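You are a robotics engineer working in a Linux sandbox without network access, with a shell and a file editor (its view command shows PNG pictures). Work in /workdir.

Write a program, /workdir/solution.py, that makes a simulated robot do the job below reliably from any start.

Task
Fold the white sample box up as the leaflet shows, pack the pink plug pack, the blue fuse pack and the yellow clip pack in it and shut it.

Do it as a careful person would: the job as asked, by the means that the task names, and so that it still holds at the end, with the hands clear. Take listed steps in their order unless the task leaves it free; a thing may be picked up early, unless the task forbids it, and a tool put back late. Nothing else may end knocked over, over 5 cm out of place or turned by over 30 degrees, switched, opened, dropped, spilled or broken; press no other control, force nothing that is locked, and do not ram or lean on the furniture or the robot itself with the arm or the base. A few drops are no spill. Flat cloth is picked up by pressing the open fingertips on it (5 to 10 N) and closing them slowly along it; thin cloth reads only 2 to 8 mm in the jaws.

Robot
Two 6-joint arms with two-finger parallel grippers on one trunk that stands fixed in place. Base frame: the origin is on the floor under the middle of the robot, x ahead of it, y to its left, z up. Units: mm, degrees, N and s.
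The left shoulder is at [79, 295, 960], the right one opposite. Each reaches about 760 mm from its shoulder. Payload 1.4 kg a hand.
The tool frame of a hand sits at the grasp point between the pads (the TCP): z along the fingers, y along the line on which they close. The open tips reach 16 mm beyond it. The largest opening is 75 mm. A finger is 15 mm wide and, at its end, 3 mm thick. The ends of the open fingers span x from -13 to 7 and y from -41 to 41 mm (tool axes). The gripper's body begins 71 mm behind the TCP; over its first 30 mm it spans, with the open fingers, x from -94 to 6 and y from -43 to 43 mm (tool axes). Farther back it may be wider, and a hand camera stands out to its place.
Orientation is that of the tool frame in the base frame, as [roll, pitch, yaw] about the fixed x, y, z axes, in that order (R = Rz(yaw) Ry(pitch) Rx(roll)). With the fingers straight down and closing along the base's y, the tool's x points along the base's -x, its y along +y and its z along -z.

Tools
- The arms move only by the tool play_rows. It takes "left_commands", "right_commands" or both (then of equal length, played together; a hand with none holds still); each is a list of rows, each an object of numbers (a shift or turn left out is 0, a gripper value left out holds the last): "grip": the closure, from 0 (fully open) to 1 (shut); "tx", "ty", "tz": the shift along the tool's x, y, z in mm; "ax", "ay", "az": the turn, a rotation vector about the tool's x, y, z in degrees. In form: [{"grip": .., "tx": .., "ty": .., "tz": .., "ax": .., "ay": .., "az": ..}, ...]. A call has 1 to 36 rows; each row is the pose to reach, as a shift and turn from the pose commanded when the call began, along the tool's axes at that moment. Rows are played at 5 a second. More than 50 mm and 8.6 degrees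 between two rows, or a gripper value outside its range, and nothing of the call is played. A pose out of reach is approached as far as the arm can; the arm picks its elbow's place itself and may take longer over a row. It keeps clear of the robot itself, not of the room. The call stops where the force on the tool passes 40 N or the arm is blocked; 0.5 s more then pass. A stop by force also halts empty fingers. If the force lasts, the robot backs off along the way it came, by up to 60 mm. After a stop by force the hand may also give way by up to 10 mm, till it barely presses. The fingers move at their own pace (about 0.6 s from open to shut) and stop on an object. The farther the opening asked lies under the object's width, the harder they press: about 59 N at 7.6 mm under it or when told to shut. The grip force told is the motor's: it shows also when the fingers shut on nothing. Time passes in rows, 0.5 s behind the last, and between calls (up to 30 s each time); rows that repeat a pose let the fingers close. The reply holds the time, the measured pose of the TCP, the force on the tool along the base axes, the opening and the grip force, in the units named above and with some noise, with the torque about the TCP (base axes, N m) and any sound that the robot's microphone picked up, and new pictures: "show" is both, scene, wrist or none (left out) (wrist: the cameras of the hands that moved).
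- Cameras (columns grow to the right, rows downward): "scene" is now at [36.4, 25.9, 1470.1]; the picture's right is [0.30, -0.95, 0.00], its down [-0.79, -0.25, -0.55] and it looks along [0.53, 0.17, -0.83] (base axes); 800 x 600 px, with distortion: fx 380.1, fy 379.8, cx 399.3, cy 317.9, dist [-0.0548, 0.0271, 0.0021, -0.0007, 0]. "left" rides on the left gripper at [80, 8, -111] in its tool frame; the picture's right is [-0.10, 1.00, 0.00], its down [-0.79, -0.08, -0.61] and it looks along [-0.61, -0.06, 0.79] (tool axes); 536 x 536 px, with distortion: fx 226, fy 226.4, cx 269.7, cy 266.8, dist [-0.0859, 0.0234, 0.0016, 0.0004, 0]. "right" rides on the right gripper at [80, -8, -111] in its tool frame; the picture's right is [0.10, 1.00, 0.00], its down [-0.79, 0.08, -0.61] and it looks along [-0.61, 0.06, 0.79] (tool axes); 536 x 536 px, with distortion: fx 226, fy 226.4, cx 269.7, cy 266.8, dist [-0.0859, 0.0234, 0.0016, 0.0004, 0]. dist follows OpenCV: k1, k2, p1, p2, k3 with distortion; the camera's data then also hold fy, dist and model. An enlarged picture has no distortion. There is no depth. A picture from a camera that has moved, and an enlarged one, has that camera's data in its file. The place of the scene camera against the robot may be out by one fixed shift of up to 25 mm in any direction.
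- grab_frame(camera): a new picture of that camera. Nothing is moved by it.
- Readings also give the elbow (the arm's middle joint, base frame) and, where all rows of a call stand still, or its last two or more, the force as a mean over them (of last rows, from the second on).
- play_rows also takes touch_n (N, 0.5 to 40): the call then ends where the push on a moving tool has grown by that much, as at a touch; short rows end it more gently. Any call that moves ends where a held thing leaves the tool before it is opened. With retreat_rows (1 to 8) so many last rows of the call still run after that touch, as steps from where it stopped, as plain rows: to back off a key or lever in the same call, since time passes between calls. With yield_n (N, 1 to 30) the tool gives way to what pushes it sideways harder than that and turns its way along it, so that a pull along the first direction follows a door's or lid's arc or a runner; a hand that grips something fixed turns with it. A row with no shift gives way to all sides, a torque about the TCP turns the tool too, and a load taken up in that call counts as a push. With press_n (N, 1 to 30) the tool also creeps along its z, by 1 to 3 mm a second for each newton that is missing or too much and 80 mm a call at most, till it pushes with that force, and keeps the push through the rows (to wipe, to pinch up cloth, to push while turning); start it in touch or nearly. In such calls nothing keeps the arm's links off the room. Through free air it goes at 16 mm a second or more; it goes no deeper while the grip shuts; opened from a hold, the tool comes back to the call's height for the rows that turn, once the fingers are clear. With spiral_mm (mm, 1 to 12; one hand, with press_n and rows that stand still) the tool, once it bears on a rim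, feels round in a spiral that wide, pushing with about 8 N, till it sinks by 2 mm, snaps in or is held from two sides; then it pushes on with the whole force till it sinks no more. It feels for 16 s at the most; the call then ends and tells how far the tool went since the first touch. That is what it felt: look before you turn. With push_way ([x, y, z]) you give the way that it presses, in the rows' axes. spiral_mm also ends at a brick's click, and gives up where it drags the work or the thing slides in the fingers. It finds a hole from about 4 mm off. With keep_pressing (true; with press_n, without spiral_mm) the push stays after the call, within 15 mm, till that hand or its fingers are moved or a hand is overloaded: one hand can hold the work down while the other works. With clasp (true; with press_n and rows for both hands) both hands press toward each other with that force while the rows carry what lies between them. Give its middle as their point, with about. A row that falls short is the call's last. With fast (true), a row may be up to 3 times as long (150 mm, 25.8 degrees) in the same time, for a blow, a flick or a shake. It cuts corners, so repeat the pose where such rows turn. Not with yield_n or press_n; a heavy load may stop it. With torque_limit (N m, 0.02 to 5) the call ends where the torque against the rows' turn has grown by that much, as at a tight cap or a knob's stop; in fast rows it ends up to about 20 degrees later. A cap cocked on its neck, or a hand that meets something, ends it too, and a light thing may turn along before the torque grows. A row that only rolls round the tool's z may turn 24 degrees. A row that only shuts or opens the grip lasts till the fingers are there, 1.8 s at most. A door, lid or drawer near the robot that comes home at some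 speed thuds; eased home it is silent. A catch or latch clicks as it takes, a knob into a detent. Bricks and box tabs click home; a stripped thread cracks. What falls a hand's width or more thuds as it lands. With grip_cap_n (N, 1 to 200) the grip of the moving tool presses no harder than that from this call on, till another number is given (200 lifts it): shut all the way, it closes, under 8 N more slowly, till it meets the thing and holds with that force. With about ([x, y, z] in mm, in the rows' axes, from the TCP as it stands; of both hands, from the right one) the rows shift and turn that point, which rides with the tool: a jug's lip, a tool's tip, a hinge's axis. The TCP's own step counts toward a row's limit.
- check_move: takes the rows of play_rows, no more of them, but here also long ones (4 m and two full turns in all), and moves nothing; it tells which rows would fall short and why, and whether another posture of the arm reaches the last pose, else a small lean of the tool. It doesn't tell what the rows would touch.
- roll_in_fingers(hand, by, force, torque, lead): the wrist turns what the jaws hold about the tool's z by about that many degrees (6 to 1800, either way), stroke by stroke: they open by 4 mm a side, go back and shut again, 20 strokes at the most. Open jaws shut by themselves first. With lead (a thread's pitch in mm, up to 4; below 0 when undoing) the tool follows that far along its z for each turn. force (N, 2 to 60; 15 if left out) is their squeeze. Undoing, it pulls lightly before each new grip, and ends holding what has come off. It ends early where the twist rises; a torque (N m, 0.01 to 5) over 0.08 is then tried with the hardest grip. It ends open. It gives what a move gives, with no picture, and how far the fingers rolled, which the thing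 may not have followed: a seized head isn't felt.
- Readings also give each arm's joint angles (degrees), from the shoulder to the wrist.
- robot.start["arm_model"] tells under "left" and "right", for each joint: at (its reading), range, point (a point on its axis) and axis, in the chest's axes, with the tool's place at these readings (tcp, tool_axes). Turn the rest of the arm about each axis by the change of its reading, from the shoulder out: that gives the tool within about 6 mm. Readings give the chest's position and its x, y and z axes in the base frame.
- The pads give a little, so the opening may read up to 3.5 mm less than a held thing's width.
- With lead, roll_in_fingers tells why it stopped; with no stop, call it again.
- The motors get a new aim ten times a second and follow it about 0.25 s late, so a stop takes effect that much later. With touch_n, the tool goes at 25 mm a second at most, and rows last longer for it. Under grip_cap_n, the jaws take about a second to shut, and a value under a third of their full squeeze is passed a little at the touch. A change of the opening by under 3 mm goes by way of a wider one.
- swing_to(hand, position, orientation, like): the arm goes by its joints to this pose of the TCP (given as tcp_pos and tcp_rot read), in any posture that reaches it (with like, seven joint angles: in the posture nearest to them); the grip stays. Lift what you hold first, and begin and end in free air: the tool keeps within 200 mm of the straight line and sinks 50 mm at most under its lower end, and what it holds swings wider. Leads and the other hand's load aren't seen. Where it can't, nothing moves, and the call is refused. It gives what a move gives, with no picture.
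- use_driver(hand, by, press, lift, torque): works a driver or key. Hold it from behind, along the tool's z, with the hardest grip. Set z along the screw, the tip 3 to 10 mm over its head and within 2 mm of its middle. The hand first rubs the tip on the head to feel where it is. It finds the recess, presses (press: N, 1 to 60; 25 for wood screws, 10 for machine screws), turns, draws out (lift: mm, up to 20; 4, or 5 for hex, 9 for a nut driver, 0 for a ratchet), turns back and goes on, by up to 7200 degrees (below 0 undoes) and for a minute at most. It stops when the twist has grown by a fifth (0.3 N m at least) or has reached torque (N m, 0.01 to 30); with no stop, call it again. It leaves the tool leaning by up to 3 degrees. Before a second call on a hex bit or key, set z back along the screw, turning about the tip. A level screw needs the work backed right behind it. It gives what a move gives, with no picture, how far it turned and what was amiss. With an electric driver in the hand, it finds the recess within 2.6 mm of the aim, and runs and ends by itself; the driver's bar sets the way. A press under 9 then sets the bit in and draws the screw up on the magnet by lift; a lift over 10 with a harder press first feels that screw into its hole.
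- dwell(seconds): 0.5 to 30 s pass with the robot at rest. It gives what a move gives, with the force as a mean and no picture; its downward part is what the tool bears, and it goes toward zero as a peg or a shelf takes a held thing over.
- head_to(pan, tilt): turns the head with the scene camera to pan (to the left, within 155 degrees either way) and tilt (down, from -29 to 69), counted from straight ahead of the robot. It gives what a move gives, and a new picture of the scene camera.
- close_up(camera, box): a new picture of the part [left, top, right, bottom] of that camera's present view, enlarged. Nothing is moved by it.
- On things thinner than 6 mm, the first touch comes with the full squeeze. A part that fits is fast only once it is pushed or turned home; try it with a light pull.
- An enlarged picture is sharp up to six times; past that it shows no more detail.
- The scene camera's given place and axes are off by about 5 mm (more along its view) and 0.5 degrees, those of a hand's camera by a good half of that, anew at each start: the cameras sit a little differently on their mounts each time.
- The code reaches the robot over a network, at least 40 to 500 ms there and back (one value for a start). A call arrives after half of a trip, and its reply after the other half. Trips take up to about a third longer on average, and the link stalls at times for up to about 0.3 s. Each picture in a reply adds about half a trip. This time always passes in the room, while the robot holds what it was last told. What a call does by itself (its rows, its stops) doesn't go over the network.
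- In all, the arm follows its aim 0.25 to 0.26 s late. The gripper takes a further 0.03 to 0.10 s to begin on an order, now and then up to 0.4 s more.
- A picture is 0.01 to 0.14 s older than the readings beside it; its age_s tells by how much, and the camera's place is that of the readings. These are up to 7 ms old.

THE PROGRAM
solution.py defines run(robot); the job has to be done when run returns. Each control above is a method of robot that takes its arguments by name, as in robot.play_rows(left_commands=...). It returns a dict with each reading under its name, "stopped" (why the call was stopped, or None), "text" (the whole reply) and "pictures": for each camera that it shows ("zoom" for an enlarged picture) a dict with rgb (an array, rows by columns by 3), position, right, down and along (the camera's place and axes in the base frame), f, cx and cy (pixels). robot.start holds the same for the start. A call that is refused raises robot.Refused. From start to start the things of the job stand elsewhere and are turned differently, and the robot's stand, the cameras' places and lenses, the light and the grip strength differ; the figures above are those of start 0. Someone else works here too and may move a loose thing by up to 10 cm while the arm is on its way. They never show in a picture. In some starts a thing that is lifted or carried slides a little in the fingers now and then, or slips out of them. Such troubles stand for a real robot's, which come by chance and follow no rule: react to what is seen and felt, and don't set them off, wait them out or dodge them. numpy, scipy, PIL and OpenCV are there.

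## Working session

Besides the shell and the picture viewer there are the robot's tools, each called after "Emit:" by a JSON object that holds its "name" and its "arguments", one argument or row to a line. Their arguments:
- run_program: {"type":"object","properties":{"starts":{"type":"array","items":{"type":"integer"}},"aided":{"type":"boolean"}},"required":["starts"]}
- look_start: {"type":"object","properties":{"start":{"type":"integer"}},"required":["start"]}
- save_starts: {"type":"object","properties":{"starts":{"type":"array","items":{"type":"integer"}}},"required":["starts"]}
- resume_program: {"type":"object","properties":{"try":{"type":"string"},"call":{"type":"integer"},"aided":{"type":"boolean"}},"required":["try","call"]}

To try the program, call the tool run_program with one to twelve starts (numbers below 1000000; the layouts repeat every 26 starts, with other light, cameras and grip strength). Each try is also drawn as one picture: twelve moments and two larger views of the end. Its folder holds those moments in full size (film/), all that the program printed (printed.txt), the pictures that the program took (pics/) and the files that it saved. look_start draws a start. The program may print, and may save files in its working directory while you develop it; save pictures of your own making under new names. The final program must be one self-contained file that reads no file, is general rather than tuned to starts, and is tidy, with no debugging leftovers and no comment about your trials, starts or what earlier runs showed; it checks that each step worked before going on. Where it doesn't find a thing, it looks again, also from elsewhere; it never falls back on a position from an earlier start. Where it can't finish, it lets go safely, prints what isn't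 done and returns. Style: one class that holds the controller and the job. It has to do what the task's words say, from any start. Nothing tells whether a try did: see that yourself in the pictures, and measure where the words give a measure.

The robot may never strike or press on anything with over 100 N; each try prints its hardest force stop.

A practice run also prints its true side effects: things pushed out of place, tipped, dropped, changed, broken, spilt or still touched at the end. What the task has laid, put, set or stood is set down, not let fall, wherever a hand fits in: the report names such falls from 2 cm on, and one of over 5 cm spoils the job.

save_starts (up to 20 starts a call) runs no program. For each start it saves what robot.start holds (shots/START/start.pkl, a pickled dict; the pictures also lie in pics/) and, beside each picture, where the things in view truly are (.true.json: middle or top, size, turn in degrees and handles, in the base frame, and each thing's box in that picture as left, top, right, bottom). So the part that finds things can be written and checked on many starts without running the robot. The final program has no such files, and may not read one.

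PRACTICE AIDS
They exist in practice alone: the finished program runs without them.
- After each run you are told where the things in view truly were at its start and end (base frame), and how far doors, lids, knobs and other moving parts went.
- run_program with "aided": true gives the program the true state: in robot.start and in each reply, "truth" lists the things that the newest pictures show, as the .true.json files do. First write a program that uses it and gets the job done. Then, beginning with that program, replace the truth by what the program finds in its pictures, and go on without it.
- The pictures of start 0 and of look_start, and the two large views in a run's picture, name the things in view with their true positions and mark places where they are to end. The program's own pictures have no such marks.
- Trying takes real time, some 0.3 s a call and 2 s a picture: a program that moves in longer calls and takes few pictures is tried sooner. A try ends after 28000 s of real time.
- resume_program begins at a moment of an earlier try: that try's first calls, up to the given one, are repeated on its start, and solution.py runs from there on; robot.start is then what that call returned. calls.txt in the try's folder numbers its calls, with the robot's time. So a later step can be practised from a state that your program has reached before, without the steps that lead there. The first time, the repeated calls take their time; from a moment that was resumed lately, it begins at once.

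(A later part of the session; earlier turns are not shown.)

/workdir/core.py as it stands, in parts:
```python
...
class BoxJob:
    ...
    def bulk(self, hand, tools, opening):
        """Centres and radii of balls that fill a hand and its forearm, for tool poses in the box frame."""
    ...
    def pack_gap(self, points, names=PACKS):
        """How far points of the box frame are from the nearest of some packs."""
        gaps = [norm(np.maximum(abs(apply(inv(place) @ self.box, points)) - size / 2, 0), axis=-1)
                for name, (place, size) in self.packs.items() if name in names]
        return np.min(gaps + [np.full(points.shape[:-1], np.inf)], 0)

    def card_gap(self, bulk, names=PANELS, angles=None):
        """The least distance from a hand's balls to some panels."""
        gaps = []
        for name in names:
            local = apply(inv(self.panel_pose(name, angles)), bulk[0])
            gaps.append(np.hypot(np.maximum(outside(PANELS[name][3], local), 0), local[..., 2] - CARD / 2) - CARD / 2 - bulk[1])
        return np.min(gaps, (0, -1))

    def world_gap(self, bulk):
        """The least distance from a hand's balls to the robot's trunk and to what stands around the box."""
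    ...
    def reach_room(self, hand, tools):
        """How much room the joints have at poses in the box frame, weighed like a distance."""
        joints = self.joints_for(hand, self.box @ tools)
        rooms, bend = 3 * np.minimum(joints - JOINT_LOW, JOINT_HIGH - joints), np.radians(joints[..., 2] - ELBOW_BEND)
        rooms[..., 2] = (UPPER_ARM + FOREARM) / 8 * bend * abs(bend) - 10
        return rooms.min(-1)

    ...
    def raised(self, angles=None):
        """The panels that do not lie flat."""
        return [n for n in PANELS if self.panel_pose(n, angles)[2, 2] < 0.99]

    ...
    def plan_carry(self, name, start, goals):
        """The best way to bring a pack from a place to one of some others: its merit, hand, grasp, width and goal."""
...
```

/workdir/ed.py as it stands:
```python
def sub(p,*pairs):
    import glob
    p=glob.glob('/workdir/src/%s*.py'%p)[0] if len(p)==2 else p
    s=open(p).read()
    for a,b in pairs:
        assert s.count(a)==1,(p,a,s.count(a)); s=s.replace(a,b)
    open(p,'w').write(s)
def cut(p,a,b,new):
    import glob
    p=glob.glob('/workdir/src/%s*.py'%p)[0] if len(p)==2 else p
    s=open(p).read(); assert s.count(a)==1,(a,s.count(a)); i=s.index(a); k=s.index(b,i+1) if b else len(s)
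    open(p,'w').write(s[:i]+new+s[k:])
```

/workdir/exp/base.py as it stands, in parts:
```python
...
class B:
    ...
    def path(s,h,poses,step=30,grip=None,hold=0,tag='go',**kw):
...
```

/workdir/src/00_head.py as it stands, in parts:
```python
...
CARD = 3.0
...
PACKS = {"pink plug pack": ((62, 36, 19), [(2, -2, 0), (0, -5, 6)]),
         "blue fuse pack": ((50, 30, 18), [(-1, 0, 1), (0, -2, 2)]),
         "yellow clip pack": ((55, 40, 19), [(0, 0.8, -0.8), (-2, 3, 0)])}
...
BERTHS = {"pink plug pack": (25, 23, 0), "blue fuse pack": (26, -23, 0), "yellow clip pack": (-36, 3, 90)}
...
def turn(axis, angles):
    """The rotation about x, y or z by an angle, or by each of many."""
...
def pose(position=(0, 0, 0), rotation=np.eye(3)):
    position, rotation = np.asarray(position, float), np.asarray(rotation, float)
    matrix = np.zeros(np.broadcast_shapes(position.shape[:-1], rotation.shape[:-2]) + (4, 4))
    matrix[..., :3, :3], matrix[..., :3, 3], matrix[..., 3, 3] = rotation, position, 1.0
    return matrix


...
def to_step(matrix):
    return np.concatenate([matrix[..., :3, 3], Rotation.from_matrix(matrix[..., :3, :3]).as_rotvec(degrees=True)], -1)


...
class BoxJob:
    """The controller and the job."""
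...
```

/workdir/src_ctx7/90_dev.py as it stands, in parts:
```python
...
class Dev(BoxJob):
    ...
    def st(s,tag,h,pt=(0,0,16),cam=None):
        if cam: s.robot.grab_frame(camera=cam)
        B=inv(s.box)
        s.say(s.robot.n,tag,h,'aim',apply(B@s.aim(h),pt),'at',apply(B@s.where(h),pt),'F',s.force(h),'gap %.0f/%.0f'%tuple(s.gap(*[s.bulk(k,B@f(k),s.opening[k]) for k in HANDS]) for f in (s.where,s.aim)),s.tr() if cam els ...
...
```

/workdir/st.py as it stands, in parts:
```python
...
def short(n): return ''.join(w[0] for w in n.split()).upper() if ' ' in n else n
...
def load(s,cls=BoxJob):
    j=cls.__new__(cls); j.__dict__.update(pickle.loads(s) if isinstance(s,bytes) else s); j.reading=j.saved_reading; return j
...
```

```bash
cd /workdir && for e in 38 39 40 41 42 43; do echo "--- e$e"; cat exp/e$e.py; done
```

```text
--- e38
def outer(x,z,r,w,*rest): return (x-w*np.cos(np.radians(r)),z-w*np.sin(np.radians(r)),r,w,*rest)
def run(robot):
    j=Dev(robot,STATE); z=np.zeros(3)
    def go(way,rows,**k):
        rows=np.array(rows,float); tools,aims=j.straddling(way,rows[:,:6]); h=way[0]
        j.say(h,'room',j.reach_room(h,aims).min().round(),'gap',j.other_gap(h,j.bulk(h,tools,20)).min().round(),j.world_gap(j.bulk(h,tools,20)).min().round())
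        j.follow(h,tools,aims,rows[:,3],rows[:,6],rows[:,7],**k)
    def to(way,row): j.travel(way[0],j.straddling(way,[row])[0][0],row[3])
    j.shown=['back','lid','flap','near wing','far wing','near back ear','far back ear']
    R=('right',j.crease_frame('front'),1,8)
    j.verbose=False
    to(R,(-20,62,0,34,0,0)); go(R,[(-20,55,0,34,0,0,3,0),(-20,10,0,34,0,0,4,0),(-3.3,10,0,0,0,0,9,1)],grip_cap_n=40)
    S=pose([35,0,0],turn('z',-5)); j.box=j.box@S
    go(R,[(-1,13,-12,0,0,0,4,0)]); j.verbose=True
    L=('left',j.crease_frame('back'),-1,0)
    to(L,(178,40,-45,0,0,0)); go(L,[(172,12,-45,0,0,0,9,0),(130,14,-45,0,0,0,9,0)])
    go(R,[(-3.3,10,0,0,0,8,9,0)]); j.look('right'); j.save()
    go(L,[(122,45,-45,0,0,-1.5,9,0),(104,80,-45,0,1,-1,9,0),(80,104,-43,0,1,-1,9,0),(54,119,-40,0,1.5,0,9,0),(6,131,-40,0,1.5,0,9,0),(-28,127,-42,0,2,1,6,0)])
    j.save()
    go(R,[outer(1.5,10,0,24,1,0,9,1),outer(1.5,36,0,24,1,0,3,0),outer(1.5,37,-22,40,1,0,3,0),outer(1.5,36,-45,40,1.5,0,3,0),outer(1.5,36,-45,0,1.5,0,3,1)])
    j.save()
    go(L,[(-70,97,-25,0,1.5,2,6,0),(-80,80,-22,0,1,2,5,0),(-84,68,-20,0,1,2.5,5,0)]); j.snap('a',(0,0,30),110)
    go(L,[(-87,58,-20,0,1,3,9,0),(-88,47,-20,0,1,4,9,1)]); j.save(); j.snap('b',(0,0,30),110)
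--- e39

def run(robot):
    j=Dev(robot,STATE); z=np.zeros(3)
    def go(way,rows,**k):
        rows=np.array(rows,float); tools,aims=j.straddling(way,rows[:,:6]); h=way[0]
        j.say(h,'room',j.reach_room(h,aims).min().round(),'gap',j.other_gap(h,j.bulk(h,aims,0)).min().round(),j.world_gap(j.bulk(h,tools,20)).min().round())
        for t,a,r in zip(tools,aims,rows):
            j.move(h,[a],10.,r[3],5*int(r[7])); j.trace(h,apply(t,(0,0,16))-apply(inv(j.box)@j.where(h),(0,0,16)),z)
    j.shown=['back','lid','flap','near wing','far wing']
    R=('right',j.crease_frame('front'),1,8)
    L=('left',j.crease_frame('back'),-1,0)
    go(R,[(10,45,-55,0,0,0,9,0),(8,60,-55,0,0,0,3,0),(-7,60,-55,0,1,0,9,0),(-10,60,-55,0,2,0,9,0),(-12,60,-55,0,3.5,0,9,0)])
    j.snap('a',(0,0,30),110)
    go(L,[(-80,68,-26,0,0,2.5,19,0),(-82,62,-26,0,0,3.5,19,0)])
    go(R,[(20,70,-55,0,0,0,9,0)])
    go(L,[(-86,55,-26,0,0,3.5,19,0),(-88,47,-26,0,0,4,19,1),(-88,47,-26,0,1,10,19,1)]); j.save(); j.snap('b',(0,0,30),110)
    go(L,[(-88,47,-26,0,0,2,19,0),(-88,50,-26,0,0,0,19,0),(-88,62,-26,0,0,0,19,1)]); j.snap('c',(0,0,30),110)
--- e40

def outer(x,z,r,w,*rest): return (x-w*np.cos(np.radians(r)),z-w*np.sin(np.radians(r)),r,w,*rest)
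def run(robot):
    j=Dev(robot,STATE); z=np.zeros(3); rng=np.random.default_rng(1); data=[]
    j.park('left')
    for h,s in (('left',1),('right',-1)):
        q=j.inverse(h,j.command[h]); n=0
        while n<45:
            q2=q+rng.choice([-1,1],6)*rng.uniform(3,14,6)*(0.25 if n%5==4 else 1); P=j.forward(h,q2); T=inv(j.box)@j.true_pose(h,P)
            if j.reach_room(h,T)<10 or not(880<P[2,3]<1010 and 230<P[0,3]<480 and 60<s*P[1,3]<450) or P[2,2]>-.7 or j.world_gap(j.bulk(h,T,75))<25: continue
            j.move(h,[inv(j.box)@j.true_pose(h,j.forward(h,q+(q2-q)*t)) for t in np.linspace(0,1,4+4*(n%2))[1:]],40.,rest=5*(n%7==6))
            data.append((h,n,q,q2,j.inverse(h,j.read_pose(h)),j.reading[h+'_wrist_force'])); q=q2; n+=1
        j.park(h)
    pickle.dump(data,open('fric.pkl','wb')); j.save()
    def go(way,rows,**k):
        rows=np.array(rows,float); tools,aims=j.straddling(way,rows[:,:6]); h=way[0]
        j.say(h,'room',j.reach_room(h,aims).min().round(),'gap',j.other_gap(h,j.bulk(h,aims,0)).min().round())
        for t,a,r in zip(tools,aims,rows):
            j.move(h,[a],10.,r[3],5*int(r[7]),**k); j.trace(h,apply(t,(0,0,16))-apply(inv(j.box)@j.where(h),(0,0,16)),z)
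    def to(way,row): j.travel(way[0],j.straddling(way,[row])[0][0],row[3])
    j.shown=['back','lid','flap']
    R=('right',j.crease_frame('front'),1,8)
    j.verbose=False
    to(R,(-20,62,0,34,0,0)); go(R,[(-20,55,0,34,0,0,3,0),(-20,10,0,34,0,0,4,0),(-3.3,10,0,0,0,0,9,1)],grip_cap_n=40)
    S=pose([35,0,0],turn('z',-5)); j.box=j.box@S
    go(R,[(-1,17,-12,0,0,0,4,0)]); j.verbose=True
    L=('left',j.crease_frame('back'),-1,0)
    to(L,(178,40,-45,0,0,0)); go(L,[(172,12,-45,0,0,0,9,0),(130,16,-45,0,0,0,9,0)])
    go(R,[(-3.3,10,0,0,0,8,9,0)]); j.look('right'); j.verbose=False
    go(L,[(122,45,-45,0,0,-1.5,9,0),(104,80,-45,0,1,-1,9,0),(80,104,-43,0,1,-1,9,0),(54,119,-40,0,1.5,0,9,0),(6,131,-40,0,1.5,0,9,0),(-28,127,-42,0,2,1,6,0)])
    go(R,[outer(1.5,10,0,24,1,0,9,1),outer(1.5,46,0,24,1,0,3,0),outer(1.5,42,-22,40,1,0,3,0),outer(1.5,36,-52,36,1.5,0,3,0)]); j.verbose=True
    go(L,[(-70,97,-30,0,1.5,2,6,0),(-80,80,-32,0,1,2,5,0)]); j.save()
    go(R,[(14,50,-55,0,0,0,9,0),(8,66,-55,0,0,0,3,0),(-7,62,-55,0,1,0,9,0),(-11,62,-55,0,3,0,9,0)])
    go(L,[(-80,68,-26,0,0,2.5,19,0)])
    go(R,[(20,70,-55,0,0,0,9,0)])
    go(L,[(-86,55,-26,0,0,3.5,19,0),(-88,47,-26,0,1,8,19,1)]); j.save(); j.snap('b',(0,0,30),110)
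    go(L,[(-88,50,-26,0,0,0,19,0),(-88,62,-26,0,0,0,19,1),(-80,100,-26,0,0,0,19,1)]); j.snap('c',(0,0,30),110)
--- e41

def run(robot):
    j=Dev(robot,STATE); z=np.zeros(3)
    def go(way,rows,**k):
        rows=np.array(rows,float); tools,aims=j.straddling(way,rows[:,:6]); h=way[0]
        j.say(h,'room',j.reach_room(h,aims).min().round(),'gap',j.other_gap(h,j.bulk(h,aims,0)).min().round())
        for t,a,r in zip(tools,aims,rows):
            j.move(h,[a],10.,r[3],5*int(r[7]),**k)
            if r[6]<5: j.settle(h,r[6])
            j.trace(h,apply(t,(0,0,16))-apply(inv(j.box)@j.where(h),(0,0,16)),z)
    j.shown=['back','lid','flap']
    R=('right',j.crease_frame('front'),1,8)
    L=('left',j.crease_frame('back'),-1,0)
    go(R,[(14,50,-55,0,0,0,9,0),(14,74,-55,0,0,0,2,0),(-11,74,-55,0,1,0,9,0),(-18,74,-55,0,3,0,9,0)])
    go(L,[(-80,74,-30,0,0,2.5,19,0),(-80,66,-26,0,0,3,19,0)])
    go(R,[(20,78,-55,0,0,0,9,0)])
    go(L,[(-86,55,-26,0,0,3.5,19,0),(-88,47,-26,0,1,8,19,1)]); j.save(); j.snap('b',(0,0,30),110)
    go(L,[(-88,50,-26,0,0,0,19,0),(-88,62,-26,0,0,0,19,1),(-80,100,-26,0,0,0,19,1)]); j.robot.dwell(seconds=30); j.trace('left',z,z); j.snap('c',(0,0,30),110)
--- e42

def outer(x,z,r,w,*rest): return (x-w*np.cos(np.radians(r)),z-w*np.sin(np.radians(r)),r,w,*rest)
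def run(robot):
    j=Dev(robot,STATE); z=np.zeros(3)
    def go(way,rows,**k):
        rows=np.array(rows,float); tools,aims=j.straddling(way,rows[:,:6]); h=way[0]
        j.say(h,'room',j.reach_room(h,aims).min().round(),'gap',j.other_gap(h,j.bulk(h,aims,rows[0,3])).min().round(),rows[-1,:6])
        for t,a,r in zip(tools,aims,rows):
            j.move(h,[a],8.,r[3],5*int(r[7]),**k)
            if r[6]<5: j.settle(h,r[6])
            j.trace(h,apply(t,(0,0,16))-j.tip(h),z)
    j.shown=['back','lid','flap']
    j.look('right')
    R=('right',j.crease_frame('front'),1,8)
    L=('left',j.crease_frame('back'),-1,0)
    rest=41
    def row(back,lid,flap,ml,off=0,a=25):
        A=dict(back=back,lid=lid,flap=flap); F=j.panel_pose('flap',A)
        p=apply(F,(0,217.6+a,-1.5-off))[1:]; c=apply(F,(0,217.6,1.5))[1:]; l=apply(j.panel_pose('lid',A),(0,104.7,1.5))[1:]
        mf=(0.035+0.0025*(flap-rest))*(off==0)
        f=np.linalg.solve([[-(p-c)[1],(p-c)[0]],[-(p-l)[1],(p-l)[0]]],[mf*1000,ml*1000])
        return (-61.5-p[0],p[1],-50,0,f[0],-f[1])
    go(R,[(45,80,-50,0,0,0,9,0),(30,122,-50,0,0,0,9,0),(*row(82,66,rest,0,8),2,0),(*row(82,66,rest+4,.14),9,0)])
    go(L,[(-70,112,-30,0,0,0,9,0),outer(14,50,-38,66,0,0,9,1),outer(9,36,-40,66,0,0,2,0),outer(3,36,-40,66,1,0,9,0)]); j.save()
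    for b,l,f in ((86,62,58),(87,62,74),(88,62,88),(88,63,101)):
        r=row(b,l,f,.19); go(R,[(*r,9,0)]); go(L,[outer(3,36,-40,66,r[4],0,9,0)])
    j.snap('a',(0,0,30),110); j.save()
    go(R,[(*row(88,70,103,.2),9,0),(*row(88,77,103,.2),9,0)])
    go(L,[outer(3,34,-27,56,r[4],2,9,0),outer(3,32,-21,54,r[4],6,9,0)])
    go(R,[(20,70,-50,0,0,0,9,0)])
    go(L,[outer(5,33,-10,60,0,12,9,1),outer(5,33,-10,60,0,18,9,1)]); j.save()
    go(L,[outer(5,35,-10,60,0,0,9,0),outer(15,110,-10,60,0,0,9,0)])
    for t in (5,10,30,30): j.robot.dwell(seconds=t); j.robot.grab_frame(camera='right'); j.say(t,j.tr()[:90])
    j.snap('c',(0,0,30),110)
--- e43

def outer(x,z,r,w,*rest): return (x-w*np.cos(np.radians(r)),z-w*np.sin(np.radians(r)),r,w,*rest)
def run(robot):
    j=Dev(robot,STATE); z=np.zeros(3)
    def go(way,rows,**k):
        rows=np.array(rows,float); tools,aims=j.straddling(way,rows[:,:6]); h=way[0]
        j.say(h,'room',j.reach_room(h,aims).min().round(),'gap',j.other_gap(h,j.bulk(h,aims,rows[0,3])).min().round(),rows[-1,:6])
        for t,a,r in zip(tools,aims,rows):
            j.move(h,[a],8.,r[3],5*int(r[7]),**k)
            if r[6]<5: j.settle(h,r[6])
            j.trace(h,apply(t,(0,0,16))-j.tip(h),z)
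    j.shown=['back','lid','flap']
    R=('right',j.crease_frame('front'),1,8)
    L=('left',j.crease_frame('back'),-1,0)
    rest=41
    def row(back,lid,flap,ml,off=0,a=25):
        A=dict(back=back,lid=lid,flap=flap); F=j.panel_pose('flap',A)
        p=apply(F,(0,217.6+a,-1.5-off))[1:]; c=apply(F,(0,217.6,1.5))[1:]; l=apply(j.panel_pose('lid',A),(0,104.7,1.5))[1:]
        mf=(0.035+0.0025*(flap-rest))*(off==0)
        f=np.linalg.solve([[-(p-c)[1],(p-c)[0]],[-(p-l)[1],(p-l)[0]]],[mf*1000,ml*1000])
        return (-61.5-p[0],p[1],-50,0,f[0],-f[1])
    for roll,w,x,zz in ((-33,62,-10,71),(-28,58,-9,61),(-23,56,-8,52)):
        go(L,[outer(3,36,roll,w,5.1,1,9,0)]); go(R,[(x,zz,-50,0,5.1,2.5,9,0)])
    go(L,[outer(3,33,-20,54,4.5,5,9,0)]); j.save()
    go(R,[(20,70,-50,0,0,0,9,0)])
    go(L,[outer(5,33,-10,60,0,12,9,1),outer(5,33,-10,60,0,18,9,1)]); j.save()
    go(L,[outer(5,35,-10,60,0,0,9,0),outer(15,110,-10,60,0,0,9,0)])
    for t in (5,10,30,30): j.robot.dwell(seconds=t); j.robot.grab_frame(camera='right'); j.say(t,j.tr()[:90])
    j.snap('c',(0,0,30),110)
```

```bash
cd /workdir && nproc && cat /tmp/k.py && cat > /tmp/t1.py <<'E'
import sys; sys.path.insert(0,'/workdir')
from st import *
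D=pickle.load(open('/tmp/prepack.pkl','rb'))
for s,d in D.items():
    j=BoxJob.__new__(BoxJob); j.__dict__.update(d); t=time.time(); o=[]
    P=dict(j.packs)
    for mx,my in product((1,-1),(1,-1)):
        j.packs=dict(P); r=[]
        for n,(x,y,a) in BERTHS.items():
            g=pose([mx*x,my*y,CARD+j.packs[n][1][2]/2],turn('z',a))
            m,h,gr,w,goal=j.plan_carry(n,inv(j.box)@j.packs[n][0],g[None])
            j.packs[n]=(j.box@goal,j.packs[n][1]); r.append('%.0f%s%d'%(m,h[0],w))
        o.append(' '.join(r))
    print(s,to_step(j.table@j.box)[[0,1,5]].round(),' | '.join(o),'%.0fs'%(time.time()-t))
E
python3 /tmp/t1.py
```

```text
2
from pl import *
S={}
for s in range(13):
    j=full(s); j.angle['near side']=78; o=[]
    def need(*st):
        r=j.step_room(st[0],pose()[None])[0]
        for _ in range(2):
          if r<=0: j.box=j.box@j.best_shift(st); r=j.step_room(st[0],pose()[None])[0]; o.append('%s>%s %.0f'%(st[0],to_step(j.box)[[0,1,5]],r))
    need('far side','far front ear','front'); j.angle['far side']=78
    for e in ('far back ear','near back ear','far front ear','near front ear'): need(e,'far front ear','front'); j.angle[e]=90
    need('rim','front'); need('front'); j.angle.update({'front':90,'rim':90,'inner':90,'near side':89,'far side':89})
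    need('near wing','flap','far wing'); j.angle['near wing']=90; need('far wing','flap'); j.angle['far wing']=90; need('flap'); j.angle['flap']=60
    j.robot=None; S[s]=j.__dict__; print(s,*o)
pickle.dump(S,open('/tmp/prepack.pkl','wb'))
0 [434. 126. -24.] 7l36 -5l30 -2l40 | -0l36 2l30 -4l40 | 4l36 -5l30 1l55 | -0l36 -10l30 1l55 2s
1 [527.  80.  12.] -2l36 -7l30 4r55 | -2l36 1l30 2r55 | 1l36 -0r30 -27r55 | -1l36 1r30 -26r55 4s
2 [439.  37.   9.] 7l36 4r50 9r55 | -2r36 6r30 6r55 | 8r36 4r50 8r55 | -1r36 6r30 5r55 4s
3 [483. 106.  20.] -16l62 3l30 7r55 | -12r36 7l30 5r55 | -7r36 3l30 3r55 | -3r36 8l30 1r55 3s
4 [429. 175.  16.] 5l36 -0l30 9l55 | -5l36 6l30 7l55 | -3l36 3l50 8l55 | -5l36 3l50 5l55 3s
5 [414. 171.  12.] 8l36 -3l50 7l55 | -0l36 -3l50 4l55 | 8l36 -6r30 7l55 | -0l36 -9l30 4l55 3s
6 [443. 125. -15.] 5l36 -3r50 9l55 | -7r62 0r50 6l55 | -3l36 1r50 8l55 | -10r36 0r50 5l55 3s
7 [458.  43.  -5.] 5l36 -5r30 9r55 | -3r36 -6r30 6r55 | 3r36 -2r30 1r55 | -1r36 -1r30 2r55 3s
8 [410.  37. -18.] 3r36 2l50 -1r55 | -1r36 8r30 -0r55 | 3r36 3r30 -1r40 | -0r36 8r30 -3r40 3s
9 [521. 145.  20.] 7l36 -22l30 -2r55 | -8l36 -22l30 -2r55 | 4l36 -16r30 -32l55 | -6l62 -17r30 -31r55 3s
10 [375. 131.  -7.] 8l36 3r50 8r55 | -0l36 6l30 5r55 | 8l36 3r50 7l55 | -0l36 3l50 4l55 4s
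11 [404. 164.  11.] 8l36 1l30 8l55 | -0l36 -1l30 6l55 | 7l36 1l30 8l55 | -0l36 -3l50 5l55 4s
12 [526. 113.  19.] 7l36 -2l50 -5l55 | -2l36 5l30 -3l40 | 7l36 2l50 -4l40 | -1l36 2l50 -2l40 4s
```

```bash
cd /workdir && cat > /tmp/t2.py <<'E'
import sys; sys.path.insert(0,'/workdir')
from st import *
D=pickle.load(open('/tmp/prepack.pkl','rb'))
def parts(j,h,n,T,w):
    b=j.bulk(h,T,w+12); o=(j.pack_gap(b[0],[k for k in PACKS if k!=n])-b[1]).min()
    c={short(p):j.card_gap(b,[p]) for p in j.raised()}; k=min(c,key=c.get)
    return 'r%.0f/%.0f w%.0f p%.0f %s%.0f'%(j.reach_room(h,T),j.reach_room(h,pose([0,0,55])@T),j.world_gap(b),o,k,c[k])
for s,d in D.items():
    j=BoxJob.__new__(BoxJob); j.__dict__.update(d); t=time.time(); o=[]
    print(s,[(n[0],*map(int,to_step(inv(j.box)@p[0])[[0,1,5]])) for n,p in j.packs.items()])
    for n,(x,y,a) in BERTHS.items():
        g=pose([x,y,CARD+j.packs[n][1][2]/2],turn('z',a)); st=inv(j.box)@j.packs[n][0]
        m,h,gr,w,goal=j.plan_carry(n,st,g[None])
        o.append('%.0f%s%d lean%.0f [%s > %s]'%(m,h[0],w,np.degrees(np.arccos(-gr[2,2])),parts(j,h,n,st@gr,w),parts(j,h,n,goal@gr,w)))
        j.packs[n]=(j.box@goal,j.packs[n][1])
    print('    ',' '.join(o))
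E
python3 /tmp/t2.py
```

```text
0 [('p', 66, -191, 73), ('b', 204, -132, -168), ('y', 173, -70, -43)]
     7l36 lean25 [r40/30 w14 p68 front33 > r157/144 w63 p109 FBE6] -5l30 lean42 [r29/23 w-5 p6 front63 > r203/232 w15 p1 rim1] -2l40 lean31 [r22/14 w22 p45 FS19 > r57/57 w48 p0 NS3]
1 [('p', -155, -158, -150), ('b', -74, -202, -81), ('y', 5, -232, -86)]
     -2l36 lean25 [r16/6 w41 p38 rim40 > r34/24 w65 p166 FBE6] -7l30 lean36 [r12/5 w38 p33 inner1 > r63/54 w50 p2 rim-2] 4r55 lean30 [r71/62 w11 p151 rim118 > r30/21 w45 p19 NS7]
2 [('p', -123, -174, 60), ('b', -45, -210, 176), ('y', 24, -239, -121)]
     7l36 lean19 [r33/24 w43 p29 rim46 > r67/56 w66 p177 FBE6] 4r50 lean14 [r125/125 w40 p21 NS76 > r38/28 w67 p11 FS9] 9r55 lean12 [r80/69 w12 p155 NS108 > r55/44 w70 p14 NBE9]
3 [('p', -105, -236, -133), ('b', -163, -152, 178), ('y', 0, -231, -101)]
     -16l62 lean36 [r20/13 w-8 p34 rim103 > r131/121 w30 p192 FS-3] 3l30 lean9 [r38/28 w45 p98 NS44 > r33/23 w68 p1 inner5] 7r55 lean30 [r77/68 w21 p142 rim109 > r49/40 w45 p19 NS7]
4 [('p', -86, -280, -105), ('b', 32, -201, -86), ('y', -65, -178, -99)]
     5l36 lean42 [r74/67 w10 p18 rim52 > r192/192 w25 p141 FBE4] -0l30 lean31 [r24/16 w39 p53 rim17 > r202/188 w62 p2 rim3] 9l55 lean6 [r39/29 w46 p108 NS63 > r159/134 w70 p11 NBE9]
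5 [('p', -78, -209, -121), ('b', -16, -304, 166), ('y', 30, -242, -120)]
     8l36 lean14 [r84/72 w15 p55 rim72 > r136/122 w67 p187 FBE6] -3l50 lean37 [r37/30 w7 p25 rim80 > r170/170 w53 p11 FS6] 7l55 lean30 [r44/36 w17 p144 NS83 > r208/208 w45 p19 NS7]
6 [('p', 91, -278, -81), ('b', 180, -200, -103), ('y', 6, -196, 105)]
     5l36 lean42 [r23/17 w29 p39 rim43 > r211/222 w18 p146 FBE6] -3r50 lean30 [r44/35 w28 p46 rim82 > r36/27 w45 p18 FS2] 9l55 lean12 [r32/22 w46 p110 FS67 > r156/142 w70 p14 NBE9]
7 [('p', -78, -274, -90), ('b', 20, -330, 12), ('y', 44, -226, -63)]
     5l36 lean37 [r31/24 w17 p60 NS46 > r133/122 w53 p177 FBE6] -5r30 lean18 [r178/164 w1 p44 FS216 > r23/13 w69 p2 rim-2] 9r55 lean12 [r98/87 w45 p131 FS87 > r27/17 w70 p14 NBE9]
8 [('p', 48, -306, -47), ('b', -55, -209, 106), ('y', 115, -253, -86)]
     3r36 lean9 [r42/42 w8 p23 rim154 > r23/13 w68 p174 FBE6] 2l50 lean7 [r24/15 w21 p82 rim70 > r34/34 w66 p6 FS9] -1r55 lean14 [r137/124 w9 p167 rim127 > r26/16 w66 p13 NBE6]
9 [('p', -84, -176, -102), ('b', -70, -270, -102), ('y', 11, -229, -105)]
     7l36 lean25 [r26/17 w41 p51 rim34 > r64/54 w65 p175 FBE6] -22l30 lean42 [r-7/-12 w32 p29 rim38 > r92/83 w23 p3 rim-7] -2r55 lean36 [r35/28 w26 p135 rim104 > r17/10 w30 p21 NS3]
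10 [('p', 0, -238, 30), ('b', 70, -225, -80), ('y', 131, -189, -85)]
     8l36 lean9 [r55/53 w16 p38 FS102 > r130/117 w68 p147 FBE6] 3r50 lean19 [r140/127 w43 p30 FS99 > r44/34 w66 p13 FS9] 8r55 lean24 [r104/93 w17 p120 rim77 > r28/19 w16 p18 NBE9]
11 [('p', -130, -199, -52), ('b', -110, -298, 164), ('y', -52, -240, -88)]
     8l36 lean14 [r89/78 w12 p33 rim105 > r143/129 w67 p195 FBE6] 1l30 lean19 [r33/23 w7 p20 rim174 > r176/161 w67 p1 inner4] 8l55 lean18 [r30/20 w25 p161 NS124 > r217/180 w55 p16 NBE9]
12 [('p', -148, -92, -95), ('b', -100, -177, 73), ('y', -181, -199, 72)]
     7l36 lean19 [r93/82 w43 p44 front36 > r25/15 w66 p161 FBE6] -2l50 lean42 [r21/15 w15 p24 rim61 > r98/90 w38 p8 FS6] -5l55 lean25 [r22/13 w6 p179 rim86 > r121/108 w64 p17 NBE5]
```

```bash
cd /workdir && for r in 061 065 068 069; do echo == $r; grep '^#' runs/${r}_start7/log.txt | grep -v room | cut -c1-175 | tail -32; done; cat vt3.py
```

```text
== 061
# 435 miss [-0.7  3.9 -2.7] ex [ 0. -0. -0.] F [ 2.  2. -1.] w0 back=45 lid=12 flap=96 NW=93 FW=88
# 437 miss [0.1 0.  3.1] ex [ 0. -0.  2.] F [-2.  2. -0.] w0 back=57 lid=11 flap=96 NW=93 FW=88
# 439 miss [ 0.8  2.4 -0.2] ex [1. 1. 1.] F [2. 1. 0.] w0 back=82 lid=10 flap=96 NW=93 FW=88
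# 441 miss [ 1.2 -3.   0.6] ex [ 2. -1.  2.] F [-0.  1.  1.] w0 back=91 lid=16 flap=96 NW=93 FW=88
# saved 442 
# 444 miss [-0.2  1.5  0.1] ex [-0.  1.  0.] F [-1. -2.  1.] w24 back=91 lid=15 flap=96 NW=93 FW=88
# 446 miss [-0.2  0.5 13. ] ex [-0.  1.  5.] F [ 0. -0. -1.] w24 back=91 lid=16 flap=96 NW=93 FW=88
# 448 miss [-0.   0.3  6.6] ex [-0.  1.  9.] F [ 0. -2. -2.] w24 back=91 lid=16 flap=96 NW=93 FW=88
# 450 miss [-0.2  0.1  3.1] ex [-0.  1. 11.] F [-0. -1. -1.] w24 back=91 lid=16 flap=96 NW=93 FW=88
# 452 miss [-0.   0.3  2.5] ex [-0.  2. 12.] F [ 0. -0. -1.] w24 back=91 lid=16 flap=96 NW=93 FW=88
# 454 miss [ 1.3  1.5 -2. ] ex [ 0.  3. 11.] F [ 3.  0. -2.] w40 back=91 lid=15 flap=96 NW=93 FW=88
# 456 miss [-0.2 -1.6 -1.2] ex [ 0.  2. 10.] F [-2. -2. -0.] w40 back=91 lid=16 flap=96 NW=93 FW=88
# 458 miss [-2.1 -6.8 -9.5] ex [-1. -3.  5.] F [-1. -1.  1.] w0 back=91 lid=20 flap=96 NW=93 FW=88
# 460 miss [-2.5 -5.7 -9.2] ex [-3. -6.  0.] F [-0.  0.  1.] w0 back=91 lid=20 flap=96 NW=93 FW=88
# 462 miss [-1.8 -3.7 -7.2] ex [-4. -8. -4.] F [-1. -0.  2.] w0 back=91 lid=19 flap=96 NW=93 FW=88
# 464 miss [-1.8 -3.6 -6.8] ex [ -5. -10.  -8.] F [-0. -1.  3.] w0 back=91 lid=19 flap=96 NW=93 FW=88
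# saved 465 
# 467 miss [ 1.5 -2.   3.7] ex [ 1. -1.  2.] F [-2.  2.  0.] w0 back=91 lid=57 flap=96 NW=93 FW=88
# 469 miss [ 2.  -1.2  1.1] ex [ 2. -2.  3.] F [ 5. -1.  1.] w0 back=91 lid=70 flap=96 NW=93 FW=88
# 471 miss [ 1.8 -3.6 -7.4] ex [ 3. -4. -2.] F [-2.  3.  4.] w0 back=91 lid=72 flap=96 NW=93 FW=88
# 473 miss [ 1.8 -3.5 -7. ] ex [ 4. -6. -6.] F [-0.  3.  6.] w0 back=91 lid=72 flap=96 NW=93 FW=88
# 475 miss [ 1.7 -3.7 -6.2] ex [ 5. -8. -9.] F [-3.  4.  8.] w1 back=91 lid=72 flap=96 NW=93 FW=88
# 477 miss [ 1.6 -3.8 -5.7] ex [  6. -11. -13.] F [-3.  6.  9.] w1 back=91 lid=72 flap=96 NW=93 FW=88
# 480 miss [  2.   -9.1 -13.8] ex [ 1. -5. -5.] F [0. 4. 9.] w0 back=91 lid=72 flap=96 NW=93 FW=88
# 482 miss [  1.9  -8.7 -13.6] ex [  2. -10. -10.] F [-3.  7. 10.] w0 back=91 lid=72 flap=96 NW=93 FW=88
# 484 miss [  2.   -7.7 -13.7] ex [  4. -15. -15.] F [-5.  9. 13.] w1 back=91 lid=72 flap=96 NW=93 FW=88
# 486 miss [  1.9  -7.5 -13.7] ex [  5. -16. -16.] F [-5.  8. 14.] w1 back=91 lid=72 flap=96 NW=93 FW=88
# 488 miss [  2.1  -8.1 -24.1] ex [  6. -16. -16.] F [-2.  9. 20.] w1 back=91 lid=72 flap=96 NW=93 FW=88
# 490 miss [  2.  -8. -24.] ex [  7. -16. -16.] F [-3.  9. 20.] w1 back=91 lid=72 flap=95 NW=93 FW=88
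# 492 miss [  1.8  -7.7 -24.1] ex [  8. -16. -16.] F [-3.  9. 19.] w1 back=91 lid=72 flap=95 NW=93 FW=88
# 494 miss [  1.6  -7.5 -24. ] ex [  9. -16. -16.] F [-4.  9. 20.] w1 back=91 lid=72 flap=95 NW=93 FW=88
# saved 495 
== 065
# saved 492 
# 500 miss [ 0.6 -3.3 -0.4] ex [0. 0. 0.] F [ 3.  1. -1.] w0 back=-0 lid=-0 flap=86
# 502 miss [ 1.  -2.   3.3] ex [0. 0. 0.] F [ 2.  1. -0.] w0 back=-0 lid=-0 flap=86
# 504 miss [2.2 6.1 5.9] ex [0. 0. 0.] F [-3. -3. 10.] w9 lid=7 flap=86
# 505 LOOK [-27.6  10.6   0.3] front=90 rim=91 inner=90 lid=7 flap=86 FS=89 FFE=90 FBE=83 FW=88 NS=89 NFE=90 NBE=89 NW=93
# 517 miss [ 1.7 -1.3  2.6] ex [0. 0. 0.] F [-1.  3.  1.] w0 back=91 lid=55 flap=86
# 519 miss [ 0.9 -7.7 -8.5] ex [0. 0. 0.] F [1. 2. 5.] w0 back=91 lid=58 flap=79
# saved 520 
# 522 miss [-1.7 -1.   7.5] ex [0. 0. 0.] F [ 2.  1. -1.] w0 back=91 lid=62 flap=78
# 524 miss [-1.1  0.2 10.5] ex [0. 0. 0.] F [-0. -0. -1.] w0 back=91 lid=63 flap=78
# 526 miss [-0.2  0.4  5.6] ex [0. 0. 0.] F [ 1. -1. -1.] w0 back=91 lid=63 flap=87
# 528 miss [-0.2 -0.9  7.5] ex [0. 0. 0.] F [-1. -2. -2.] w0 back=91 lid=63 flap=96
# 530 miss [ -0.2  -1.5 -12. ] ex [0. 0. 0.] F [-0.  2.  5.] w0 back=90 lid=65 flap=94
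# 532 miss [-3.2 -1.6  8.6] ex [0. 0. 0.] F [1. 1. 0.] w0 back=91 lid=70 flap=68
# 534 miss [ 1.4 -4.  -0.7] ex [0. 0. 0.] F [0. 1. 5.] w0 back=91 lid=83 flap=47
# 536 miss [ 1.7 -5.7 -1.7] ex [0. 0. 0.] F [ 1.  3. 10.] w0 back=91 lid=88 flap=3
# saved 537 
# 540 miss [ 0.4 -1.9 -3.1] ex [0. 0. 0.] F [-3.  1.  0.] w0 back=91 lid=86 flap=26
# 542 miss [ 0.6 -1.9  3.8] ex [0. 0. 0.] F [-0.  1. -0.] w0 back=90 lid=82 flap=29
# 544 miss [3.5 1.2 4.7] ex [0. 0. 0.] F [-1. -0. -1.] w0 back=85 lid=78 flap=46
== 068
# 548 miss [-1.4 -1.4 -1.2] ex [0. 0. 0.] F [ 2.  0. -1.] w0 back=82 lid=66 flap=41
# 550 miss [-2.   0.6 -0.1] ex [0. 0. 0.] F [-1.  0. -1.] w0 back=82 lid=66 flap=41
# 554 miss [-1.3 -0.8 -1. ] ex [0. 0. 0.] F [0. 0. 1.] w0 back=82 lid=66 flap=41
# 556 miss [ 2.1 -0.3  6. ] ex [0. 0. 0.] F [-1. -2.  1.] w0 back=82 lid=67 flap=50
# 558 miss [0.9 1.4 1.4] ex [0. 0. 0.] F [ 4. -0.  0.] w0 back=83 lid=67 flap=50
# 560 miss [-0.8 -0.7 -0.8] ex [0. 0. 0.] F [-0. -0.  0.] w66 back=82 lid=67 flap=50
# 563 miss [ 0.7 -0.7  1.3] ex [0. 0. 0.] F [ 1. -1.  1.] w66 back=83 lid=67 flap=50
# 565 miss [1.7 1.  1.3] ex [0. 0. 0.] F [-0.  1.  0.] w66 back=82 lid=67 flap=54
# saved 566 
# 568 miss [ 1.9 -2.3  6.6] ex [0. 0. 0.] F [ 0. -0.  2.] w0 back=83 lid=68 flap=62
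# 570 miss [2.1 2.7 0.9] ex [0. 0. 0.] F [-1.  1. -1.] w66 back=83 lid=67 flap=65
# 572 miss [ 2.8 -2.8  6.3] ex [0. 0. 0.] F [ 2. -2.  3.] w0 back=83 lid=69 flap=78
# 574 miss [2.3 4.7 0.7] ex [0. 0. 0.] F [-0.  3.  1.] w66 back=83 lid=68 flap=82
# 576 miss [ 2.9 -3.6  5.4] ex [0. 0. 0.] F [-1. -2.  1.] w0 back=83 lid=70 flap=96
# 578 miss [2.  6.4 0.3] ex [0. 0. 0.] F [ 2.  4. -1.] w66 back=83 lid=69 flap=100
# 580 miss [ 3.3 -4.5  4.8] ex [0. 0. 0.] F [ 3. -3.  1.] w0 back=84 lid=70 flap=118
# 582 miss [2.3 7.7 0. ] ex [0. 0. 0.] F [ 1.  5. -1.] w66 back=84 lid=70 flap=121
# saved 584 
# 586 miss [  5.5 -11.9   2.3] ex [0. 0. 0.] F [ 0. -2.  0.] w0 back=81 lid=64 flap=119
# 588 miss [  4.7 -15.1  -3.5] ex [0. 0. 0.] F [-1. -2.  1.] w0 back=80 lid=64 flap=108
# 590 miss [  4.2  25.2 -17. ] ex [0. 0. 0.] F [-0.  3.  5.] w57 back=83 lid=61 flap=120
# 592 miss [  4.3  31.2 -17.6] ex [0. 0. 0.] F [-2.  3.  9.] w54 back=87 lid=65 flap=135
# 594 miss [4.3 3.1 8.2] ex [0. 0. 0.] F [-0.  1. -0.] w0 back=85 lid=67 flap=52
# 596 miss [ 4.1 17.8  3.9] ex [0. 0. 0.] F [-0. -2. 12.] w61 back=87 lid=96 flap=-60
# 598 miss [ 5.1 17.   5.6] ex [0. 0. 0.] F [ 0. -2. 20.] w61 back=87 lid=97 flap=-69
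# saved 599 
# 601 miss [ 2.8  7.8 -2.4] ex [0. 0. 0.] F [ 0. -0.  1.] w60 back=87 lid=91 flap=-36
# 603 miss [0.9 4.5 1.6] ex [0. 0. 0.] F [ 1. -0. -1.] w60 back=60 lid=61 flap=-9
# 5 rim=89.0 lid=60.7 front=89.3 inner=90.0 flap=-8.7 NFE=89.5 FW=87.5 NW=91.3 back=60.3 FS=90
# 10 rim=89.0 lid=60.7 front=89.3 inner=90.0 flap=-8.7 NFE=89.5 FW=87.5 NW=91.3 back=60.0 FS=89
# 30 rim=89.0 lid=60.6 front=89.3 inner=90.0 flap=-8.7 NFE=89.5 FW=87.5 NW=91.3 FS=89.9 back=59
# 30 rim=89.0 lid=60.6 front=89.3 inner=90.1 flap=-8.6 NFE=89.5 FW=87.5 NW=91.3 FS=89.8 back=59
== 069
# 579 miss [ 2.7  8.6 -0.8] ex [0. 0. 0.] F [0. 3. 1.] w63 back=85 lid=70 flap=106
# 581 miss [ 3.1 -4.6  1.4] ex [0. 0. 0.] F [ 0. -4.  3.] w0 back=84 lid=72 flap=114
# 583 miss [ 2.3 10.5 -2.9] ex [0. 0. 0.] F [4. 4. 1.] w63 back=84 lid=74 flap=119
# 585 miss [ 3.5 -3.6  6.7] ex [0. 0. 0.] F [-0. -3. -0.] w0 back=84 lid=74 flap=120
# 587 miss [ 1.5 17.4 -6.1] ex [0. 0. 0.] F [-1.  4.  2.] w57 back=85 lid=75 flap=132
# 589 miss [ 3.4 -5.1  5.1] ex [0. 0. 0.] F [ 0. -2.  2.] w0 back=85 lid=75 flap=128
# 591 miss [ 1.7 18.  -6. ] ex [0. 0. 0.] F [-0.  1.  6.] w54 back=85 lid=80 flap=138
# saved 592 
# 594 miss [-1.6 -0.1  1.1] ex [0. 0. 0.] F [ 2. -1. -2.] w0 back=86 lid=83 flap=92
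# 596 miss [ 6.3 10.   3.1] ex [0. 0. 0.] F [-1. -1. 14.] w60 back=87 lid=96 flap=83
# 598 miss [7.1 9.9 4.1] ex [0. 0. 0.] F [ 1. -0. 22.] w60 back=87 lid=96 flap=83
# saved 599 
# 601 miss [2.8 6.6 0.5] ex [0. 0. 0.] F [-1.  1. -0.] w60 back=87 lid=96 flap=83
# 603 miss [0.7 2.6 2.1] ex [0. 0. 0.] F [-1.  0. -1.] w60 back=87 lid=96 flap=83
# 5 rim=89.0 front=89.3 inner=90.0 flap=83.4 NFE=89.5 lid=96.0 back=87.3 FS=89.8 NBE=89.3 NW=9
# 10 rim=89.0 front=89.3 inner=90.0 flap=83.4 NFE=89.5 lid=96.0 back=87.3 FS=89.8 NBE=89.3 NW=9
# 30 rim=89.0 front=89.3 inner=90.0 flap=83.4 NFE=89.5 lid=96.0 back=87.3 FS=89.8 NBE=89.3 NW=9
# 30 rim=89.0 front=89.3 inner=90.0 flap=83.4 NFE=89.5 lid=96.0 back=87.3 FS=89.8 NBE=89.3 NW=9
from vt import *
rows=[]
for f in sys.argv[2:]:
    d=pickle.load(open(f,'rb')); j=mk(d['state']); pic={k:v for k,v in d['pic'].items() if isinstance(k,str)}; view=pic,d['cam']
    j.read_box(view,d['panels']); n=d['panels'][-1]
    print([(a,len(e:=j.box_edges(view,2.5,{n:a})),int((j.agreement(view,2.5,e)-.25).sum())) for a in range(57,90,3)])
    j.angle.update(d['truth']); c=j.project(pic,view[1],apply(j.box,eval(sys.argv[1]))).astype(int); S=5; o=c-[50,35]
    a=cv2.resize(pic['rgb'][o[1]:o[1]+70,o[0]:o[0]+100,::-1],None,fx=S,fy=S,interpolation=cv2.INTER_CUBIC); b=a.copy()
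    g=cv2.resize(np.clip((pic[2.5][o[1]:o[1]+70,o[0]:o[0]+100]+1.9)*120,0,255).astype(np.uint8),None,fx=S,fy=S)
    for p,q in (j.project(pic,view[1],apply(j.box,j.box_edges(view,2.5)))-o+.5)*S: cv2.circle(b,tuple(p.astype(int)),2,(0,255,0),-1); cv2.circle(b,tuple(q.astype(int)),2,(0,0,255),-1)
    rows.append(np.hstack([a,b,cv2.cvtColor(g,8)]))
cv2.imwrite('pics/m.jpg',np.vstack(rows))
```

```bash
cd /workdir && cp -r src src_ctx9 && cat vt.py | head -30; ls runs/071_start5/ ; df -h . | tail -1; grep -h LOOK runs/071_start5/log.txt | cut -c1-150
```

```text
import glob,pickle,sys,time
open('/workdir/core.py','w').write(''.join(open(p).read() for p in sorted(glob.glob('/workdir/src/[0-8]*.py'))))
from core import *
np.set_printoptions(precision=1,suppress=True,linewidth=200)
def short(n): return ''.join(w[0] for w in n.split()).upper() if ' ' in n else n
def mk(state):
    j=BoxJob.__new__(BoxJob); j.__dict__.update(state); return j
def draw(j,view,f=None,span=1.5):
    im=np.ascontiguousarray(view[0]['rgb'][...,::-1]); P=j.box_edges(view,span)
    for u in j.project(view[0],view[1],apply(j.box,P.mean(1))): cv2.circle(im,(int(u[0]*16),int(u[1]*16)),20,(0,0,255),-1,cv2.LINE_AA,4)
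    if f: cv2.imwrite(f,im)
    return im
if __name__=='__main__':
  for f in sorted(glob.glob(sys.argv[1]))[::int(sys.argv[2])]:
    d=pickle.load(open(f,'rb')); j=mk(d.get('state',{})); pic=dict(d['pic']); pic['on hand']=d.get('hand')!='scene'
    j.box=d['tbox']@pose([9,-7,0],turn('z',3)); j.angle=dict(d['tangle']); panels=list(d['panels']) or ['near side','far side','near back ear','far back ear']
    for n in panels: j.angle[n]=d['angle'][n]
    t=time.time(); view=pic,d['cam']; ok=j.read_box(view,panels); t=time.time()-t
    print(f[5:8],f[-7:-4],d.get('hand'),ok,'%.1fs'%t,'%.2f'%j.fit_box(view,6)[1],to_step(inv(d['tbox'])@j.box)[[0,1,5]],' '.join('%s %.0f/%.0f'%(short(n),j.angle[n],d['tangle'][n]) for n in panels))
    draw(j,view,'/tmp/v_%s_%s.jpg'%(f[5:8],f[-7:-4]))
calls.txt
film
film.png
log.txt
look_023.pkl
look_040.pkl
look_048.pkl
look_056.pkl
look_064.pkl
look_074.pkl
look_083.pkl
look_092.pkl
look_100.pkl
look_105.pkl
look_114.pkl
look_118.pkl
look_127.pkl
look_139.pkl
look_156.pkl
look_171.pkl
look_183.pkl
look_197.pkl
look_208.pkl
look_212.pkl
look_222.pkl
look_226.pkl
look_235.pkl
look_245.pkl
look_257.pkl
look_267.pkl
look_277.pkl
packs.pkl
pics
printed.txt
solution.py
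states.pkl
/dev/vda        252G  2.9G   79G   4% /
# 23 LOOK t65/84/6 0.92 [-0.7  0.   0. ] 
# 40 LOOK t120/152/10 0.92 [-0.7  0.   0. ] 
# 48 LOOK t146/193/13 0.88 [8.6 0.3 0.1] NS=22/24
# 56 LOOK t173/235/16 0.88 [20.3  1.5  0.6] NS=32/34
# 64 LOOK t201/280/19 0.83 [20.   1.3  0.6] NS=67/68
# 74 LOOK t239/349/22 0.83 [20.   1.3  0.5] NS=77/79
# 83 LOOK t268/409/28 0.87 [  1.4 -12.2   0.7] NS=76/77
# 92 LOOK t297/478/31 0.87 [  1.9 -12.4   0.7] FS=8/6
# 100 LOOK t325/532/34 0.89 [-18.8 -10.2  -0.8] FS=36/26
# 105 LOOK t339/563/36 0.89 [-18.8 -10.2  -0.8] 
# 114 LOOK t375/656/38 0.87 [-20.   -9.9  -0.8] FS=70/71
# 118 LOOK t387/675/39 0.87 [-20.   -9.9  -0.8] 
# 127 LOOK t423/752/41 0.88 [-20.2  -9.7  -0.8] FS=80/79
# 139 LOOK t475/866/47 0.87 [-20.2  -9.7  -0.8] FS=68/67 FBE=96/97
# 156 LOOK t535/1010/52 0.86 [-20.2  -9.7  -0.8] NS=70/71 NBE=100/100
# 171 LOOK t590/1138/58 0.86 [-20.2  -9.4  -0.7] FS=67/66 FFE=98/96
# 183 LOOK t640/1242/64 0.87 [-20.2  -8.8  -0.8] NS=75/77 NFE=45/44
# 197 LOOK t693/1362/69 0.85 [-20.5  -8.5  -1. ] NS=76/78 NFE=92/90
# 208 LOOK t722/1416/72 0.85 [-20.8  -8.5  -1. ] FS=80/80
# 212 LOOK t736/1446/73 0.85 [-20.8  -8.5  -1. ] 
# 222 LOOK t762/1512/76 0.82 [-20.1  -4.   -0.7] rim=6/3 inner=0/12
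# 226 LOOK t775/1532/77 0.82 [-20.1  -4.   -0.7] 
# 235 LOOK t806/1581/80 0.85 [-19.7   8.   -1. ] rim=13/2 inner=0/16
# 245 LOOK t838/1645/83 0.85 [-17.5  31.6  -1.2] rim=19/1 inner=0/23
# 257 LOOK t872/1682/86 0.83 [-14.3  55.6  -2.4] rim=20/1 inner=0/24
# 267 LOOK t904/1711/89 0.80 [-9.9 80.9 -3.2] rim=21/1 inner=0/26
# 277 LOOK t935/1740/91 0.78 [ -5.9 103.1  -4.8] rim=22/1 inner=0/27
```

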